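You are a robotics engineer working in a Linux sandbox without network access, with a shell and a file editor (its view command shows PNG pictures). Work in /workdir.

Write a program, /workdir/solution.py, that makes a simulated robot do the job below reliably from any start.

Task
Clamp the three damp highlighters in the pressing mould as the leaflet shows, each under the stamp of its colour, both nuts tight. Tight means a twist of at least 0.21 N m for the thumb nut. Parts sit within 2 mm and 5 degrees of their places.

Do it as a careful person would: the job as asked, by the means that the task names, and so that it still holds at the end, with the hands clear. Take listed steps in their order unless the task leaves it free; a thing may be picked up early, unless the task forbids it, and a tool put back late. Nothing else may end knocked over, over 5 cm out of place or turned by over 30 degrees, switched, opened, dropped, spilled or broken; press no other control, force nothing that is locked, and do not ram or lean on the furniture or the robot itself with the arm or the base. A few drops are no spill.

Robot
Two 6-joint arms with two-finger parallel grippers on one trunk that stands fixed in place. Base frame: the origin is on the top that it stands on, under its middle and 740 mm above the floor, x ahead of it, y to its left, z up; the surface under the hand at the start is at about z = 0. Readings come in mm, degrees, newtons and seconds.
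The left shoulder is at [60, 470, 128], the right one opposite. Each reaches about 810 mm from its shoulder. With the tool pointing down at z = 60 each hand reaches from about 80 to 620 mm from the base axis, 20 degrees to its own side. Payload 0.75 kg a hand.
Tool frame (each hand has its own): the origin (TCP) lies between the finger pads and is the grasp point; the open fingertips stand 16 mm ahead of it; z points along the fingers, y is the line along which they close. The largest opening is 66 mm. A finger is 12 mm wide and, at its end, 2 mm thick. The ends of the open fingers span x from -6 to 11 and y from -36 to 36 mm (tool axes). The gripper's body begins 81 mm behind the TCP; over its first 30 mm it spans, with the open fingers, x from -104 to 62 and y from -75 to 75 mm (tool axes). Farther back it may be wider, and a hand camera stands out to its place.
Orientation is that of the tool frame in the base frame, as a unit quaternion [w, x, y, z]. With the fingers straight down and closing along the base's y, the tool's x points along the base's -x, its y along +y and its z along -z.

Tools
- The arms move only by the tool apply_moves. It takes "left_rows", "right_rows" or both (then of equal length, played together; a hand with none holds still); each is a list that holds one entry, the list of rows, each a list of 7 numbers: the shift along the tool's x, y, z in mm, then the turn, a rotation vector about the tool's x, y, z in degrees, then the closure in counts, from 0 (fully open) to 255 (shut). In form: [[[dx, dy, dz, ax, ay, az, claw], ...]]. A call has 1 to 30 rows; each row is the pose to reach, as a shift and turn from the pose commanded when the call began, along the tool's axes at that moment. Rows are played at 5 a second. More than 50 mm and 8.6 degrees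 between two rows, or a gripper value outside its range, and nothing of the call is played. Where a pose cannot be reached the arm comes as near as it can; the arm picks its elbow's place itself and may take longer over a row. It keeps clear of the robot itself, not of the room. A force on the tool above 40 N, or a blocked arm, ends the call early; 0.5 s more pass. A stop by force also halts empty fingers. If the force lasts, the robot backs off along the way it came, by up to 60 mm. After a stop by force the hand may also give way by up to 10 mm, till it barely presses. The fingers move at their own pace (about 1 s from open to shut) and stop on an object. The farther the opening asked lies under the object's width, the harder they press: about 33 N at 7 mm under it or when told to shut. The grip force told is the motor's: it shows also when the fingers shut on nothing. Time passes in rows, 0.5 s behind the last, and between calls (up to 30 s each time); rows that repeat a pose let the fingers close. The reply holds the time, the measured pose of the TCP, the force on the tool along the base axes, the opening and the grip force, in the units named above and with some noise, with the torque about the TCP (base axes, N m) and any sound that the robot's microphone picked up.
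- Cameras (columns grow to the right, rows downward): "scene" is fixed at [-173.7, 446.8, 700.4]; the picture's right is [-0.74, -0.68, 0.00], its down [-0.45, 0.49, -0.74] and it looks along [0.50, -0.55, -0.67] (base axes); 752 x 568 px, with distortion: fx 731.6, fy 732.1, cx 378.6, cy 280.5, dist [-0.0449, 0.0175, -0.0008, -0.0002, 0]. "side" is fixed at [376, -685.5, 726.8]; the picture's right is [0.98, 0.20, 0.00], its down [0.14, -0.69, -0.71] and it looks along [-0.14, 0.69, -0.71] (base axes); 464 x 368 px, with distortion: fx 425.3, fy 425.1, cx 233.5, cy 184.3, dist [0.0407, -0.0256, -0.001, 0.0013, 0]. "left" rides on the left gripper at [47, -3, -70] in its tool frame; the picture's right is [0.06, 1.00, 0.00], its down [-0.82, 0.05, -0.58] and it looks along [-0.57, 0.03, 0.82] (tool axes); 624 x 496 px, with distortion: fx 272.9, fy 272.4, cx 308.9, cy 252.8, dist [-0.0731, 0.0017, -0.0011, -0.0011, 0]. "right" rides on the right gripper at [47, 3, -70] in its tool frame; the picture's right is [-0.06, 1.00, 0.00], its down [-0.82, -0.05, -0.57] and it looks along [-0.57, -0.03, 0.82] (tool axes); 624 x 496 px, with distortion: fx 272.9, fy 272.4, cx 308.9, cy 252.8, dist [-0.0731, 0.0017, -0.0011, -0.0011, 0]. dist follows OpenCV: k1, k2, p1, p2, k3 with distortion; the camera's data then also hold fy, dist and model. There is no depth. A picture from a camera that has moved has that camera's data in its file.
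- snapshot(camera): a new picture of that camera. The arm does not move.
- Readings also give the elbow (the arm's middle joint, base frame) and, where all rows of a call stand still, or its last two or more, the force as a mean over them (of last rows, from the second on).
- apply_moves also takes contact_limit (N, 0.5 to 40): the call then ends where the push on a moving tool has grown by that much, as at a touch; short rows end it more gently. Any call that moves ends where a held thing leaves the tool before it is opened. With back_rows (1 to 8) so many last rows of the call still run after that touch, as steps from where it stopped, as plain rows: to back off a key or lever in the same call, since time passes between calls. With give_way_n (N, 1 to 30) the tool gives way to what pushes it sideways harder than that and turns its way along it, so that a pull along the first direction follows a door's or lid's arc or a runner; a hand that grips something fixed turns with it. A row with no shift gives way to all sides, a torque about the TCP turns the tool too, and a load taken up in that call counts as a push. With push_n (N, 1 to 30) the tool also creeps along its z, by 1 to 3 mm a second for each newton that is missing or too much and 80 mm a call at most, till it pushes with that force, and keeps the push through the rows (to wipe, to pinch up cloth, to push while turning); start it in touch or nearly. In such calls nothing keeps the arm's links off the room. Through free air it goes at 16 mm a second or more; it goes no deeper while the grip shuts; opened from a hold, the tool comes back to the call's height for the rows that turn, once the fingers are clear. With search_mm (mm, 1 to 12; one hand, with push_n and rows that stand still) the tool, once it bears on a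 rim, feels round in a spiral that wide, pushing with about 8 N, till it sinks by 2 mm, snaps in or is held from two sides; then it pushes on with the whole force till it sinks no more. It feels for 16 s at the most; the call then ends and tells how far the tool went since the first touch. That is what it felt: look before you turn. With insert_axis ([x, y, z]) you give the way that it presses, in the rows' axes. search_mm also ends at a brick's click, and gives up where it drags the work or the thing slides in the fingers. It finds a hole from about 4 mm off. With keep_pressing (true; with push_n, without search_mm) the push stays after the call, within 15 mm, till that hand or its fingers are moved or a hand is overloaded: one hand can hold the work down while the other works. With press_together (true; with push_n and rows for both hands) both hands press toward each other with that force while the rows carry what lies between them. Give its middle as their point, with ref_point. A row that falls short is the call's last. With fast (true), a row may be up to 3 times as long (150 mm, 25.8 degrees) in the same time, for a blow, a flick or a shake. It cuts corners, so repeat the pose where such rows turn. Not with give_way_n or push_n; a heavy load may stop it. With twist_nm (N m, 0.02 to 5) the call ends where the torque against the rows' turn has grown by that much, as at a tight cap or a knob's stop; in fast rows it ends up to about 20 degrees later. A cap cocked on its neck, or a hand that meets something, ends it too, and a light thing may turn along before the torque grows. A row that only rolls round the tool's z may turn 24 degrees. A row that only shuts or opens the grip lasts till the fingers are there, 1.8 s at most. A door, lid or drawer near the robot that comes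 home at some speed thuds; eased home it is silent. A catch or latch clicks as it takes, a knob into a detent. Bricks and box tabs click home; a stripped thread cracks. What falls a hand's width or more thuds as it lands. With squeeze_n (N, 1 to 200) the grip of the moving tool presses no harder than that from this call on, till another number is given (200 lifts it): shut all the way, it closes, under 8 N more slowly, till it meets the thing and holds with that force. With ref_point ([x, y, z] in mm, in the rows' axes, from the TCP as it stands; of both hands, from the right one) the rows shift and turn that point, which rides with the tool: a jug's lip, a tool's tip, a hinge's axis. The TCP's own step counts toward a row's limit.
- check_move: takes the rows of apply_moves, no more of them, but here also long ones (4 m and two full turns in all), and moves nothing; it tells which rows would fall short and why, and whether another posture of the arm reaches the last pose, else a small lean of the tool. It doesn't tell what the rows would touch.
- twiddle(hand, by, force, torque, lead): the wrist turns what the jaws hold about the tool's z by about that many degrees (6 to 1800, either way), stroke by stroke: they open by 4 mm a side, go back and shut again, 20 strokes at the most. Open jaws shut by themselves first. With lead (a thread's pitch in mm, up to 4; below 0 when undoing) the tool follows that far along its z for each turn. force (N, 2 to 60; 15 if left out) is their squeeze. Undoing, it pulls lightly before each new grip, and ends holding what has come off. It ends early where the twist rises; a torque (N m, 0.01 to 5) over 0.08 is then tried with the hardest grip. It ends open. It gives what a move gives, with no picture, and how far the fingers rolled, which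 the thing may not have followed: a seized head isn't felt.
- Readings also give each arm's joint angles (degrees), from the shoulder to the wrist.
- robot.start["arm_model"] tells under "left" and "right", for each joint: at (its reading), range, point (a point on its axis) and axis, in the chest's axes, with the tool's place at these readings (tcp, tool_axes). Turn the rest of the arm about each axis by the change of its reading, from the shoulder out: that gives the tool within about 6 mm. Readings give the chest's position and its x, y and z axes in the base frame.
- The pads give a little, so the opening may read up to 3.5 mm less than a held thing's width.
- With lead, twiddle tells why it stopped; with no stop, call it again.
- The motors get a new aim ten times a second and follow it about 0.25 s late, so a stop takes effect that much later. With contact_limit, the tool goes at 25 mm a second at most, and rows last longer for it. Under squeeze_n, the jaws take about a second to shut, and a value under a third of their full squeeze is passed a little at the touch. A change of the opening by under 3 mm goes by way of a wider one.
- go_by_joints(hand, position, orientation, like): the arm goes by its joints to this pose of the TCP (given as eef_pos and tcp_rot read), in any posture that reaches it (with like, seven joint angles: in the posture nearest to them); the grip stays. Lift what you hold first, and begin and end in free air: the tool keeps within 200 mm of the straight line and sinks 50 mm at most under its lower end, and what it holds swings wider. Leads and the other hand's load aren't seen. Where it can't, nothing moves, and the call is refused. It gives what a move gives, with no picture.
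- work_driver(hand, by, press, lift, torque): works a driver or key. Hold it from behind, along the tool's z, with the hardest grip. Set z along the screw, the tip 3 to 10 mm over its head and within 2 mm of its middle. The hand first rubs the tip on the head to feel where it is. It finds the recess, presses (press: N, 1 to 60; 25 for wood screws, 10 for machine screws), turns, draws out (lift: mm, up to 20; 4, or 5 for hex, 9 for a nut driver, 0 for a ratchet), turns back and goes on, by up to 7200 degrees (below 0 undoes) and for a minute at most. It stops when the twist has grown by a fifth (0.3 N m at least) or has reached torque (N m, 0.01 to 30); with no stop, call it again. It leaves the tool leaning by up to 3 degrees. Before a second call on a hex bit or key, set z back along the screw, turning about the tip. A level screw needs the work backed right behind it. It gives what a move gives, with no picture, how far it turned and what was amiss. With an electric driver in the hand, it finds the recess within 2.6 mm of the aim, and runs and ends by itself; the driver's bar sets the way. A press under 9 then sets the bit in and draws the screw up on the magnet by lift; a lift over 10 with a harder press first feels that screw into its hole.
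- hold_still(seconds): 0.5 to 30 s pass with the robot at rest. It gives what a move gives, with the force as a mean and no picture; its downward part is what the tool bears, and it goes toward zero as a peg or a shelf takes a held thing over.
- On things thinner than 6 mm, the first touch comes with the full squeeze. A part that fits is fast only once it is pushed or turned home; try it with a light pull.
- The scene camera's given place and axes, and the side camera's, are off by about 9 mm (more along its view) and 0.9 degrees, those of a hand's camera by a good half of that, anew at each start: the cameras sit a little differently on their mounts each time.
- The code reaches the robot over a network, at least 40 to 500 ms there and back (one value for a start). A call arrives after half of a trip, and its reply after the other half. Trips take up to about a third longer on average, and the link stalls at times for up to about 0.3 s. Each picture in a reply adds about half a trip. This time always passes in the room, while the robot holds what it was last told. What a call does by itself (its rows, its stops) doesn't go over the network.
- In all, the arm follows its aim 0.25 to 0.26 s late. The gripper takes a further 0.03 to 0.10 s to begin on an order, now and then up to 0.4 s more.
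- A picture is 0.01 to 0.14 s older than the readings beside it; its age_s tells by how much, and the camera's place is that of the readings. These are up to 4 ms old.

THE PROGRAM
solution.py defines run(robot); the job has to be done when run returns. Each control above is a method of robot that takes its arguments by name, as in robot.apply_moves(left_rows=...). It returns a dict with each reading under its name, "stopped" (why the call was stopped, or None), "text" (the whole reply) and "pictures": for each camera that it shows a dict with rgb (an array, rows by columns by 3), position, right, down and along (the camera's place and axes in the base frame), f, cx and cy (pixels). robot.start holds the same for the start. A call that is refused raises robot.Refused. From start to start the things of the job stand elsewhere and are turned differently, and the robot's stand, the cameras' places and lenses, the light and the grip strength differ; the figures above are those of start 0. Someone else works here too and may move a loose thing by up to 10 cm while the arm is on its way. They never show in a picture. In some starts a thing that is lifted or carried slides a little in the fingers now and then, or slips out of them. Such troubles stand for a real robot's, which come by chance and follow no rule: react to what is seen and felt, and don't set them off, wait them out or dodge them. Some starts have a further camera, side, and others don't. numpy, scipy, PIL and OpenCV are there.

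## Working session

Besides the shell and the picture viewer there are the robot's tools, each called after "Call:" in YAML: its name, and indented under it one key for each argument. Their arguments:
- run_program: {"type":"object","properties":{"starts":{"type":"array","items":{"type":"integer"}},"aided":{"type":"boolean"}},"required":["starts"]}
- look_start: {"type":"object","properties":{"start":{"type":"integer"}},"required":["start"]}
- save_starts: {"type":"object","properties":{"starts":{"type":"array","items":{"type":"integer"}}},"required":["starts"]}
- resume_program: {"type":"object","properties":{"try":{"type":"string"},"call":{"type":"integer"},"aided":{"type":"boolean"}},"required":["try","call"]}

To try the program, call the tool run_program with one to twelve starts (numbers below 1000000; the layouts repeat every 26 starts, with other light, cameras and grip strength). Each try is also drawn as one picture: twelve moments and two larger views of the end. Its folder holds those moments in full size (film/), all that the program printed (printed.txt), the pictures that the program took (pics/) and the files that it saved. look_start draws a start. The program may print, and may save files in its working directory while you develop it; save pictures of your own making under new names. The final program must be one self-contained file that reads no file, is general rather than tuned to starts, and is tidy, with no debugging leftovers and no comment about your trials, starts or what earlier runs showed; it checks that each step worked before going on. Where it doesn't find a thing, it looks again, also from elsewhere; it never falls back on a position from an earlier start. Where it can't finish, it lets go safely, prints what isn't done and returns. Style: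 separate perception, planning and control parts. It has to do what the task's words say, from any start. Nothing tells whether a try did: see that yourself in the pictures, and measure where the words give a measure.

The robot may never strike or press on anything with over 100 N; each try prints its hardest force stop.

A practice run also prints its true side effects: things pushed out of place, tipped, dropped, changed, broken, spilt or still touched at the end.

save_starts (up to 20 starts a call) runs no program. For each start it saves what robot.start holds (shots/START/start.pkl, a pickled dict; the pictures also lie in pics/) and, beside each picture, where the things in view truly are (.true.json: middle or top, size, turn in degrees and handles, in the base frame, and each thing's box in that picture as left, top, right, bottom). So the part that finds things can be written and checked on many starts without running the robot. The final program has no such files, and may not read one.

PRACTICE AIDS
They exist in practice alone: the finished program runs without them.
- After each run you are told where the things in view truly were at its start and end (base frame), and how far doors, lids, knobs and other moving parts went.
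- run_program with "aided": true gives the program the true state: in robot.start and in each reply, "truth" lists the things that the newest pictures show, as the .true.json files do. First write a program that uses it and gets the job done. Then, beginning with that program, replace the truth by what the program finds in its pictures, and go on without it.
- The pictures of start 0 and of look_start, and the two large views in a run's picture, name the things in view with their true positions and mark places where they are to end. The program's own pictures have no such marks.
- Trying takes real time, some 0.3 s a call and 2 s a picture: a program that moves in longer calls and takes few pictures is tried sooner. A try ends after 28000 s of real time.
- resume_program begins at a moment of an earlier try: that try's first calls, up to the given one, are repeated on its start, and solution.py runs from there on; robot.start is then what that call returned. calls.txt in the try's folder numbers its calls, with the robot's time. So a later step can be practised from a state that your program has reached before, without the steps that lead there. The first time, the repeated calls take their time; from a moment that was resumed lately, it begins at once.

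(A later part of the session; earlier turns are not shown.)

Call:
run_program:
  starts: [208,210,212,214,216,217,218,219,220,221,222,223]
  aided: false

```text
start 208: the program ran to its end; ended at 846 s after 565 calls; force stops 0; side effects: none; picture: runs/024_start208/film.png
truly, at the start (base frame, mm): damp gold pan middle [380.0, 168.0, 19.0], turned 90.0 degrees; gold stamp middle [409.0, -196.0, 24.0], turned -56.0 degrees; damp rose pan middle [220.0, 168.0, 19.0], turned 90.0 degrees; rose stamp middle [433.0, -296.0, 22.0], turned 137.0 degrees; damp bronze pan middle [300.0, 168.0, 19.0], turned 90.0 degrees; bronze stamp middle [117.0, -206.0, 16.0], turned 38.0 degrees; guide plate middle [400.0, -10.0, 14.0], turned -90.0 degrees; clamp bar middle [195.0, -10.0, 13.0], turned -90.0 degrees; thumb nut middle [103.0, -329.0, 9.0], turned -165.0 degrees; thumb nut middle [308.0, -274.0, 17.0], turned 81.0 degrees; mould base middle [295.0, -10.0, 46.0], turned -90.0 degrees; grey work board middle [300.0, -10.0, 8.0], turned -90.0 degrees; mould leaflet middle [559.0, 52.0, 133.0], turned -89.0 degrees; white wash cloth middle [255.0, -442.0, 19.0]
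truly, at the end (base frame, mm): damp gold pan middle [294.0, 42.0, 25.0], turned 60.0 degrees; gold stamp middle [294.0, 43.0, 45.0], turned 34.0 degrees; damp rose pan middle [294.0, -10.0, 25.0], turned 91.0 degrees; rose stamp middle [295.0, -9.0, 45.0], turned -172.0 degrees; damp bronze pan middle [294.0, -62.0, 25.0], turned 60.0 degrees; bronze stamp middle [294.0, -62.0, 45.0], turned 38.0 degrees; guide plate middle [294.0, -10.0, 30.0], turned -90.0 degrees; clamp bar middle [294.0, -10.0, 66.0], turned -90.0 degrees; thumb nut middle [294.0, -97.0, 80.0], turned -122.0 degrees; thumb nut middle [294.0, 77.0, 80.0], turned 71.0 degrees; white wash cloth middle [255.0, -442.0, 19.0]; mould base middle [294.0, -10.0, 46.0], turned -90.0 degrees; grey work board middle [300.0, -10.0, 8.0], turned -90.0 degrees; white tray middle [75.0, -662.0, 18.0], turned -90.0 degrees
Done: the mould is clamped.

start 210: the program ran to its end; ended at 808 s after 604 calls; force stops 0; side effects: none; picture: runs/024_start210/film.png
truly, at the start (base frame, mm): damp gold pan middle [430.0, 118.0, 19.0], turned 90.0 degrees; gold stamp middle [166.0, -29.0, 16.0], turned 177.0 degrees; damp rose pan middle [270.0, 118.0, 19.0], turned 90.0 degrees; rose stamp middle [359.0, -356.0, 20.0], turned 135.0 degrees; damp bronze pan middle [350.0, 118.0, 19.0], turned 90.0 degrees; bronze stamp middle [325.0, -250.0, 24.0], turned -48.0 degrees; guide plate middle [450.0, -60.0, 14.0], turned -90.0 degrees; clamp bar middle [245.0, -60.0, 13.0], turned -90.0 degrees; thumb nut middle [156.0, -107.0, 9.0], turned 9.0 degrees; thumb nut middle [148.0, -287.0, 9.0], turned -85.0 degrees; mould base middle [345.0, -60.0, 46.0], turned -90.0 degrees; grey work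 board middle [350.0, -60.0, 8.0], turned -90.0 degrees; mould leaflet middle [605.0, -47.0, 133.0], turned -89.0 degrees; white wash cloth middle [305.0, -492.0, 19.0]
truly, at the end (base frame, mm): damp gold pan middle [343.0, -7.0, 25.0], turned 15.0 degrees; gold stamp middle [343.0, -7.0, 45.0], turned -168.0 degrees; damp rose pan middle [343.0, -59.0, 25.0], turned 92.0 degrees; rose stamp middle [344.0, -58.0, 45.0], turned -150.0 degrees; damp bronze pan middle [344.0, -111.0, 25.0], turned 1.0 degrees; bronze stamp middle [345.0, -111.0, 45.0], turned 27.0 degrees; guide plate middle [344.0, -59.0, 30.0], turned -89.0 degrees; clamp bar middle [344.0, -59.0, 66.0], turned -89.0 degrees; thumb nut middle [343.0, 28.0, 80.0], turned -87.0 degrees; thumb nut middle [344.0, -146.0, 80.0], turned -12.0 degrees; white wash cloth middle [305.0, -492.0, 19.0]; mould base middle [344.0, -59.0, 46.0], turned -89.0 degrees; grey work board middle [350.0, -60.0, 8.0], turned -90.0 degrees; white tray middle [125.0, -712.0, 18.0], turned -90.0 degrees
the first nut has moved
Done: the mould is clamped.

start 212: the program ran to its end; ended at 763 s after 567 calls; force stops 0; side effects: none; picture: runs/024_start212/film.png
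truly, at the start (base frame, mm): damp gold pan middle [380.0, 168.0, 19.0], turned 90.0 degrees; gold stamp middle [424.0, -155.0, 24.0], turned 62.0 degrees; damp rose pan middle [220.0, 168.0, 19.0], turned 90.0 degrees; rose stamp middle [281.0, -331.0, 16.0], turned 6.0 degrees; damp bronze pan middle [300.0, 168.0, 19.0], turned 90.0 degrees; bronze stamp middle [140.0, -155.0, 20.0], turned -120.0 degrees; guide plate middle [413.0, 6.0, 14.0], turned 92.0 degrees; clamp bar middle [117.0, -4.0, 5.0], turned -89.0 degrees; thumb nut middle [367.0, -386.0, 9.0], turned 5.0 degrees; thumb nut middle [210.0, -281.0, 17.0], turned 156.0 degrees; mould base middle [295.0, -10.0, 46.0], turned -90.0 degrees; grey work board middle [300.0, -10.0, 8.0], turned -90.0 degrees; mould leaflet middle [565.0, -10.0, 133.0], turned -90.0 degrees; white wash cloth middle [255.0, -442.0, 19.0]
truly, at the end (base frame, mm): damp gold pan middle [295.0, 43.0, 25.0], turned 76.0 degrees; gold stamp middle [295.0, 43.0, 45.0], turned 122.0 degrees; damp rose pan middle [295.0, -9.0, 25.0], turned 91.0 degrees; rose stamp middle [295.0, -9.0, 45.0], turned 82.0 degrees; damp bronze pan middle [295.0, -61.0, 25.0], turned 60.0 degrees; bronze stamp middle [295.0, -61.0, 45.0], turned -120.0 degrees; guide plate middle [295.0, -9.0, 30.0], turned 90.0 degrees; clamp bar middle [295.0, -10.0, 66.0], turned -90.0 degrees; thumb nut middle [294.0, -96.0, 80.0], turned 133.0 degrees; thumb nut middle [295.0, 78.0, 80.0], turned 104.0 degrees; white wash cloth middle [255.0, -442.0, 19.0]; mould base middle [295.0, -9.0, 46.0], turned -90.0 degrees; grey work board middle [300.0, -10.0, 8.0], turned -90.0 degrees; white tray middle [75.0, -662.0, 18.0], turned -90.0 degrees
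Done: the mould is clamped.

start 214: the program ran to its end; ended at 896 s after 556 calls; force stops 0; side effects: none; picture: runs/024_start214/film.png
truly, at the start (base frame, mm): damp gold pan middle [380.0, 168.0, 19.0], turned 90.0 degrees; gold stamp middle [230.0, -321.0, 16.0], turned -39.0 degrees; damp rose pan middle [220.0, 168.0, 19.0], turned 90.0 degrees; rose stamp middle [337.0, -200.0, 24.0], turned -2.0 degrees; damp bronze pan middle [300.0, 168.0, 19.0], turned 90.0 degrees; bronze stamp middle [90.0, 3.0, 16.0], turned 122.0 degrees; guide plate middle [400.0, -10.0, 14.0], turned -90.0 degrees; clamp bar middle [133.0, -149.0, 11.0], turned 22.0 degrees; thumb nut middle [436.0, -149.0, 17.0], turned 94.0 degrees; thumb nut middle [199.0, -234.0, 17.0], turned -174.0 degrees; mould base middle [295.0, -10.0, 46.0], turned -90.0 degrees; grey work board middle [300.0, -10.0, 8.0], turned -90.0 degrees; mould leaflet middle [565.0, -10.0, 133.0], turned -90.0 degrees; white wash cloth middle [255.0, -442.0, 19.0]
truly, at the end (base frame, mm): damp gold pan middle [295.0, 42.0, 25.0], turned 15.0 degrees; gold stamp middle [294.0, 42.0, 45.0], turned 65.0 degrees; damp rose pan middle [294.0, -10.0, 25.0], turned 91.0 degrees; rose stamp middle [295.0, -9.0, 45.0], turned 57.0 degrees; damp bronze pan middle [295.0, -62.0, 25.0], turned 75.0 degrees; bronze stamp middle [295.0, -63.0, 45.0], turned -163.0 degrees; guide plate middle [295.0, -10.0, 30.0], turned -90.0 degrees; clamp bar middle [295.0, -11.0, 66.0], turned 90.0 degrees; thumb nut middle [295.0, -97.0, 80.0], turned -109.0 degrees; thumb nut middle [295.0, 77.0, 80.0], turned 86.0 degrees; white wash cloth middle [255.0, -442.0, 19.0]; mould base middle [295.0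, -10.0, 46.0], turned -90.0 degrees; grey work board middle [300.0, -10.0, 8.0], turned -90.0 degrees; white tray middle [75.0, -662.0, 18.0], turned -90.0 degrees
Done: the mould is clamped.

start 216: the program ran to its end; ended at 839 s after 584 calls; force stops 0; side effects: none; picture: runs/024_start216/film.png
truly, at the start (base frame, mm): damp gold pan middle [380.0, 168.0, 19.0], turned 90.0 degrees; gold stamp middle [317.0, -325.0, 16.0], turned -178.0 degrees; damp rose pan middle [220.0, 168.0, 19.0], turned 90.0 degrees; rose stamp middle [416.0, -209.0, 24.0], turned 144.0 degrees; damp bronze pan middle [300.0, 168.0, 19.0], turned 90.0 degrees; bronze stamp middle [141.0, -145.0, 20.0], turned 18.0 degrees; guide plate middle [400.0, -10.0, 14.0], turned -90.0 degrees; clamp bar middle [143.0, -9.0, 11.0], turned -62.0 degrees; thumb nut middle [322.0, -160.0, 17.0], turned 171.0 degrees; thumb nut middle [202.0, -222.0, 17.0], turned 36.0 degrees; mould base middle [295.0, -10.0, 46.0], turned -90.0 degrees; grey work board middle [300.0, -10.0, 8.0], turned -90.0 degrees; mould leaflet middle [565.0, -10.0, 133.0], turned -90.0 degrees; white wash cloth middle [255.0, -442.0, 19.0]
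truly, at the end (base frame, mm): damp gold pan middle [294.0, 42.0, 25.0], turned 76.0 degrees; gold stamp middle [294.0, 42.0, 45.0], turned -87.0 degrees; damp rose pan middle [294.0, -10.0, 25.0], turned 92.0 degrees; rose stamp middle [295.0, -9.0, 45.0], turned 175.0 degrees; damp bronze pan middle [295.0, -62.0, 25.0], turned 75.0 degrees; bronze stamp middle [295.0, -62.0, 45.0], turned 18.0 degrees; guide plate middle [295.0, -10.0, 30.0], turned -90.0 degrees; clamp bar middle [295.0, -9.0, 66.0], turned -90.0 degrees; thumb nut middle [294.0, -97.0, 80.0], turned -156.0 degrees; thumb nut middle [294.0, 77.0, 80.0], turned -24.0 degrees; white wash cloth middle [255.0, -442.0, 19.0]; mould base middle [294.0, -10.0, 46.0], turned -90.0 degrees; grey work board middle [300.0, -10.0, 8.0], turned -90.0 degrees; white tray middle [75.0, -662.0, 18.0], turned -90.0 degrees
the clamp bar has moved
Done: the mould is clamped.

start 217: the program ran to its end; ended at 765 s after 552 calls; force stops 0; side effects: none; picture: runs/024_start217/film.png
truly, at the start (base frame, mm): damp gold pan middle [380.0, 168.0, 19.0], turned 90.0 degrees; gold stamp middle [415.0, -283.0, 24.0], turned -60.0 degrees; damp rose pan middle [220.0, 168.0, 19.0], turned 90.0 degrees; rose stamp middle [417.0, -212.0, 24.0], turned 11.0 degrees; damp bronze pan middle [300.0, 168.0, 19.0], turned 90.0 degrees; bronze stamp middle [108.0, -143.0, 16.0], turned -114.0 degrees; guide plate middle [400.0, -10.0, 14.0], turned -90.0 degrees; clamp bar middle [132.0, 21.0, 10.0], turned -108.0 degrees; thumb nut middle [218.0, -186.0, 17.0], turned -16.0 degrees; thumb nut middle [199.0, -119.0, 17.0], turned -15.0 degrees; mould base middle [295.0, -10.0, 46.0],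 turned -90.0 degrees; grey work board middle [300.0, -10.0, 8.0], turned -90.0 degrees; mould leaflet middle [565.0, 0.0, 133.0], turned -89.0 degrees; white wash cloth middle [255.0, -442.0, 19.0]
truly, at the end (base frame, mm): damp gold pan middle [295.0, 41.0, 25.0], turned 76.0 degrees; gold stamp middle [295.0, 42.0, 45.0], turned 30.0 degrees; damp rose pan middle [295.0, -11.0, 25.0], turned 93.0 degrees; rose stamp middle [295.0, -10.0, 45.0], turned 56.0 degrees; damp bronze pan middle [295.0, -63.0, 25.0], turned 75.0 degrees; bronze stamp middle [295.0, -62.0, 45.0], turned -99.0 degrees; guide plate middle [295.0, -11.0, 30.0], turned -90.0 degrees; clamp bar middle [295.0, -11.0, 66.0], turned -90.0 degrees; thumb nut middle [295.0, 76.0, 80.0], turned -110.0 degrees; thumb nut middle [294.0, -98.0, 80.0], turned 46.0 degrees; white wash cloth middle [255.0, -442.0, 19.0]; mould base middle [295.0, -11.0, 46.0], turned -90.0 degrees; grey work board middle [300.0, -10.0, 8.0], turned -90.0 degrees; white tray middle [75.0, -662.0, 18.0], turned -90.0 degrees
Done: the mould is clamped.

start 218: the program ran to its end; ended at 858 s after 633 calls; force stops 0; side effects: none; picture: runs/024_start218/film.png
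truly, at the start (base frame, mm): damp gold pan middle [430.0, 118.0, 19.0], turned 90.0 degrees; gold stamp middle [119.0, -43.0, 16.0], turned 28.0 degrees; damp rose pan middle [270.0, 118.0, 19.0], turned 90.0 degrees; rose stamp middle [316.0, -376.0, 16.0], turned 49.0 degrees; damp bronze pan middle [350.0, 118.0, 19.0], turned 90.0 degrees; bronze stamp middle [236.0, -285.0, 24.0], turned 14.0 degrees; guide plate middle [450.0, -60.0, 14.0], turned -90.0 degrees; clamp bar middle [253.0, -16.0, 13.0], turned -78.0 degrees; thumb nut middle [406.0, -413.0, 9.0], turned -84.0 degrees; thumb nut middle [433.0, -198.0, 17.0], turned -112.0 degrees; mould base middle [345.0, -60.0, 46.0], turned -90.0 degrees; grey work board middle [350.0, -60.0, 8.0], turned -90.0 degrees; mould leaflet middle [607.0, -181.0, 133.0], turned -91.0 degrees; white wash cloth middle [305.0, -492.0, 19.0]
truly, at the end (base frame, mm): damp gold pan middle [344.0, -8.0, 25.0], turned 22.0 degrees; gold stamp middle [344.0, -8.0, 45.0], turned 28.0 degrees; damp rose pan middle [344.0, -59.0, 25.0], turned 91.0 degrees; rose stamp middle [344.0, -60.0, 45.0], turned 111.0 degrees; damp bronze pan middle [345.0, -111.0, 25.0], turned -105.0 degrees; bronze stamp middle [345.0, -110.0, 45.0], turned 90.0 degrees; guide plate middle [345.0, -59.0, 30.0], turned -90.0 degrees; clamp bar middle [345.0, -60.0, 66.0], turned -89.0 degrees; thumb nut middle [345.0, -146.0, 80.0], turned 41.0 degrees; thumb nut middle [344.0, 28.0, 80.0], turned -148.0 degrees; white wash cloth middle [305.0, -492.0, 19.0]; mould base middle [344.0, -59.0, 46.0], turned -90.0 degrees; grey work board middle [350.0, -60.0, 8.0], turned -90.0 degrees; mould leaflet middle [607.0, -181.0, 133.0], turned -91.0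 degrees; white tray middle [125.0, -712.0, 18.0], turned -90.0 degrees
Done: the mould is clamped.

start 219: the program ran to its end; ended at 837 s after 623 calls; force stops 0; side effects: none; picture: runs/024_start219/film.png
truly, at the start (base frame, mm): damp gold pan middle [380.0, 168.0, 19.0], turned 90.0 degrees; gold stamp middle [215.0, -168.0, 24.0], turned 29.0 degrees; damp rose pan middle [220.0, 168.0, 19.0], turned 90.0 degrees; rose stamp middle [108.0, -125.0, 16.0], turned 108.0 degrees; damp bronze pan middle [300.0, 168.0, 19.0], turned 90.0 degrees; bronze stamp middle [331.0, -317.0, 16.0], turned -166.0 degrees; guide plate middle [400.0, -10.0, 14.0], turned -90.0 degrees; clamp bar middle [196.0, -26.0, 13.0], turned 105.0 degrees; thumb nut middle [436.0, -249.0, 17.0], turned 6.0 degrees; thumb nut middle [297.0, -236.0, 17.0], turned -170.0 degrees; mould base middle [295.0, -10.0, 46.0], turned -90.0 degrees; grey work board middle [300.0, -10.0, 8.0], turned -90.0 degrees; mould leaflet middle [565.0, -10.0, 133.0], turned -90.0 degrees; white wash cloth middle [255.0, -442.0, 19.0]
truly, at the end (base frame, mm): damp gold pan middle [295.0, 41.0, 25.0], turned 14.0 degrees; gold stamp middle [294.0, 41.0, 45.0], turned 73.0 degrees; damp rose pan middle [295.0, -11.0, 25.0], turned 91.0 degrees; rose stamp middle [295.0, -10.0, 45.0], turned 93.0 degrees; damp bronze pan middle [295.0, -62.0, 25.0], turned 74.0 degrees; bronze stamp middle [295.0, -62.0, 45.0], turned -94.0 degrees; guide plate middle [295.0, -10.0, 30.0], turned -90.0 degrees; clamp bar middle [295.0, -11.0, 66.0], turned 90.0 degrees; thumb nut middle [294.0, -97.0, 80.0], turned -115.0 degrees; thumb nut middle [295.0, 77.0, 80.0], turned 150.0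 degrees; white wash cloth middle [255.0, -442.0, 19.0]; mould base middle [295.0, -10.0, 46.0], turned -90.0 degrees; grey work board middle [300.0, -10.0, 8.0], turned -90.0 degrees; white tray middle [75.0, -662.0, 18.0], turned -90.0 degrees
Done: the mould is clamped.

start 220: the program ran to its end; ended at 818 s after 589 calls; force stops 0; side effects: none; picture: runs/024_start220/film.png
truly, at the start (base frame, mm): damp gold pan middle [380.0, 168.0, 19.0], turned 90.0 degrees; gold stamp middle [150.0, -204.0, 21.0], turned -169.0 degrees; damp rose pan middle [220.0, 168.0, 19.0], turned 90.0 degrees; rose stamp middle [391.0, -150.0, 24.0], turned 3.0 degrees; damp bronze pan middle [300.0, 168.0, 19.0], turned 90.0 degrees; bronze stamp middle [171.0, -278.0, 24.0], turned -51.0 degrees; guide plate middle [400.0, -10.0, 14.0], turned -90.0 degrees; clamp bar middle [195.0, -10.0, 13.0], turned -90.0 degrees; thumb nut middle [382.0, -260.0, 17.0], turned -10.0 degrees; thumb nut middle [302.0, -269.0, 17.0], turned -155.0 degrees; mould base middle [295.0, -10.0, 46.0], turned -90.0 degrees; grey work board middle [300.0, -10.0, 8.0], turned -90.0 degrees; mould leaflet middle [560.0, -24.0, 133.0], turned -88.0 degrees; white wash cloth middle [255.0, -442.0, 19.0]
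truly, at the end (base frame, mm): damp gold pan middle [294.0, 43.0, 25.0], turned 78.0 degrees; gold stamp middle [294.0, 42.0, 45.0], turned 174.0 degrees; rose stamp middle [295.0, -9.0, 45.0], turned 64.0 degrees; damp bronze pan middle [295.0, -61.0, 25.0], turned 121.0 degrees; bronze stamp middle [296.0, -60.0, 45.0], turned -23.0 degrees; guide plate middle [295.0, -9.0, 30.0], turned -90.0 degrees; clamp bar middle [295.0, -10.0, 66.0], turned -90.0 degrees; thumb nut middle [295.0, -96.0, 80.0], turned 138.0 degrees; thumb nut middle [294.0, 78.0, 80.0], turned 175.0 degrees; white wash cloth middle [255.0, -442.0, 19.0]; mould base middle [294.0, -9.0, 46.0], turned -90.0 degrees; grey work board middle [300.0, -10.0, 8.0], turned -90.0 degrees; white tray middle [75.0, -662.0, 18.0], turned -90.0 degrees
stopped in row 11 (right hand): the held thing left the tool; the commanded pose is now the measured one
Done: the mould is clamped.

start 221: the program ran to its end; ended at 941 s after 693 calls; force stops 0; side effects: none; picture: runs/024_start221/film.png
truly, at the start (base frame, mm): damp gold pan middle [380.0, 168.0, 19.0], turned 90.0 degrees; gold stamp middle [339.0, -224.0, 24.0], turned -32.0 degrees; damp rose pan middle [220.0, 168.0, 19.0], turned 90.0 degrees; rose stamp middle [140.0, -163.0, 20.0], turned -43.0 degrees; damp bronze pan middle [300.0, 168.0, 19.0], turned 90.0 degrees; bronze stamp middle [151.0, -243.0, 22.0], turned 166.0 degrees; guide plate middle [412.0, 12.0, 14.0], turned 82.0 degrees; clamp bar middle [153.0, 109.0, 10.0], turned -89.0 degrees; thumb nut middle [350.0, -352.0, 9.0], turned -15.0 degrees; thumb nut middle [431.0, -247.0, 17.0], turned -176.0 degrees; mould base middle [295.0,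 -10.0, 46.0], turned -90.0 degrees; grey work board middle [300.0, -10.0, 8.0], turned -90.0 degrees; mould leaflet middle [565.0, -10.0, 133.0], turned -90.0 degrees; white wash cloth middle [255.0, -442.0, 19.0]
truly, at the end (base frame, mm): damp gold pan middle [295.0, 41.0, 25.0], turned 14.0 degrees; gold stamp middle [295.0, 42.0, 45.0], turned 72.0 degrees; damp rose pan middle [295.0, -11.0, 25.0], turned 91.0 degrees; rose stamp middle [295.0, -9.0, 45.0], turned -49.0 degrees; damp bronze pan middle [294.0, -62.0, 25.0], turned 59.0 degrees; bronze stamp middle [295.0, -62.0, 45.0], turned 158.0 degrees; guide plate middle [295.0, -10.0, 30.0], turned 89.0 degrees; clamp bar middle [295.0, -10.0, 66.0], turned -90.0 degrees; thumb nut middle [295.0, 76.0, 80.0], turned -26.0 degrees; thumb nut middle [294.0, -98.0, 80.0], turned -107.0 degrees; white wash cloth middle [255.0, -442.0, 19.0]; mould base middle [295.0, -11.0, 46.0], turned -91.0 degrees; grey work board middle [300.0, -10.0, 8.0], turned -90.0 degrees; white tray middle [75.0, -662.0, 18.0], turned -90.0 degrees
the rose stamp does not go in
Done: the mould is clamped.

start 222: the program ran to its end; ended at 993 s after 643 calls; force stops 0; side effects: none; picture: runs/024_start222/film.png
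truly, at the start (base frame, mm): damp gold pan middle [380.0, 168.0, 19.0], turned 90.0 degrees; gold stamp middle [149.0, -171.0, 21.0], turned -113.0 degrees; damp rose pan middle [220.0, 168.0, 19.0], turned 90.0 degrees; rose stamp middle [395.0, -349.0, 16.0], turned 4.0 degrees; damp bronze pan middle [300.0, 168.0, 19.0], turned 90.0 degrees; bronze stamp middle [220.0, -182.0, 24.0], turned 90.0 degrees; guide plate middle [400.0, -10.0, 14.0], turned -90.0 degrees; clamp bar middle [115.0, 86.0, 5.0], turned 106.0 degrees; thumb nut middle [263.0, -328.0, 9.0], turned -111.0 degrees; thumb nut middle [202.0, -249.0, 17.0], turned -35.0 degrees; mould base middle [295.0, -10.0, 46.0], turned -90.0 degrees; grey work board middle [300.0, -10.0, 8.0], turned -90.0 degrees; mould leaflet middle [562.0, -18.0, 133.0], turned -91.0 degrees; white wash cloth middle [255.0, -442.0, 19.0]
truly, at the end (base frame, mm): damp gold pan middle [295.0, 42.0, 25.0], turned 59.0 degrees; gold stamp middle [295.0, 41.0, 45.0], turned -117.0 degrees; damp rose pan middle [294.0, -10.0, 25.0], turned 91.0 degrees; rose stamp middle [294.0, -9.0, 45.0], turned 79.0 degrees; damp bronze pan middle [294.0, -62.0, 25.0], turned 60.0 degrees; bronze stamp middle [294.0, -62.0, 45.0], turned 105.0 degrees; guide plate middle [294.0, -10.0, 30.0], turned -91.0 degrees; clamp bar middle [294.0, -9.0, 66.0], turned 90.0 degrees; thumb nut middle [294.0, -97.0, 80.0], turned 126.0 degrees; thumb nut middle [295.0, 77.0, 80.0], turned -149.0 degrees; white wash cloth middle [255.0, -442.0, 19.0]; mould base middle [294.0, -10.0, 46.0], turned -91.0 degrees; grey work board middle [300.0, -10.0, 8.0], turned -90.0 degrees; white tray middle [75.0, -662.0, 18.0], turned -90.0 degrees
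the gold stamp does not go in
Done: the mould is clamped.

start 223: the program ran to its end; ended at 844 s after 629 calls; force stops 0; side effects: none; picture: runs/024_start223/film.png
truly, at the start (base frame, mm): damp gold pan middle [430.0, 118.0, 19.0], turned 90.0 degrees; gold stamp middle [289.0, -349.0, 22.0], turned -34.0 degrees; damp rose pan middle [270.0, 118.0, 19.0], turned 90.0 degrees; rose stamp middle [341.0, -226.0, 24.0], turned -36.0 degrees; damp bronze pan middle [350.0, 118.0, 19.0], turned 90.0 degrees; bronze stamp middle [134.0, -95.0, 16.0], turned 6.0 degrees; guide plate middle [450.0, -60.0, 14.0], turned -90.0 degrees; clamp bar middle [245.0, -60.0, 13.0], turned -90.0 degrees; thumb nut middle [213.0, -238.0, 17.0], turned 105.0 degrees; thumb nut middle [360.0, -385.0, 9.0], turned -20.0 degrees; mould base middle [345.0, -60.0, 46.0], turned -90.0 degrees; grey work board middle [350.0, -60.0, 8.0], turned -90.0 degrees; mould leaflet middle [608.0, -55.0, 133.0], turned -91.0 degrees; white wash cloth middle [305.0, -492.0, 19.0]
truly, at the end (base frame, mm): damp gold pan middle [345.0, -8.0, 25.0], turned 44.0 degrees; gold stamp middle [346.0, -9.0, 45.0], turned -79.0 degrees; damp rose pan middle [346.0, -60.0, 25.0], turned 90.0 degrees; rose stamp middle [345.0, -60.0, 45.0], turned 24.0 degrees; damp bronze pan middle [345.0, -112.0, 25.0], turned 89.0 degrees; bronze stamp middle [346.0, -112.0, 45.0], turned 6.0 degrees; guide plate middle [345.0, -60.0, 30.0], turned -90.0 degrees; clamp bar middle [345.0, -61.0, 66.0], turned -90.0 degrees; thumb nut middle [345.0, -147.0, 80.0], turned 157.0 degrees; thumb nut middle [345.0, 27.0, 80.0], turned -18.0 degrees; white wash cloth middle [305.0,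 -492.0, 19.0]; mould base middle [345.0, -60.0, 46.0], turned -90.0 degrees; grey work board middle [350.0, -60.0, 8.0], turned -90.0 degrees; white tray middle [125.0, -712.0, 18.0], turned -90.0 degrees
Done: the mould is clamped.
```

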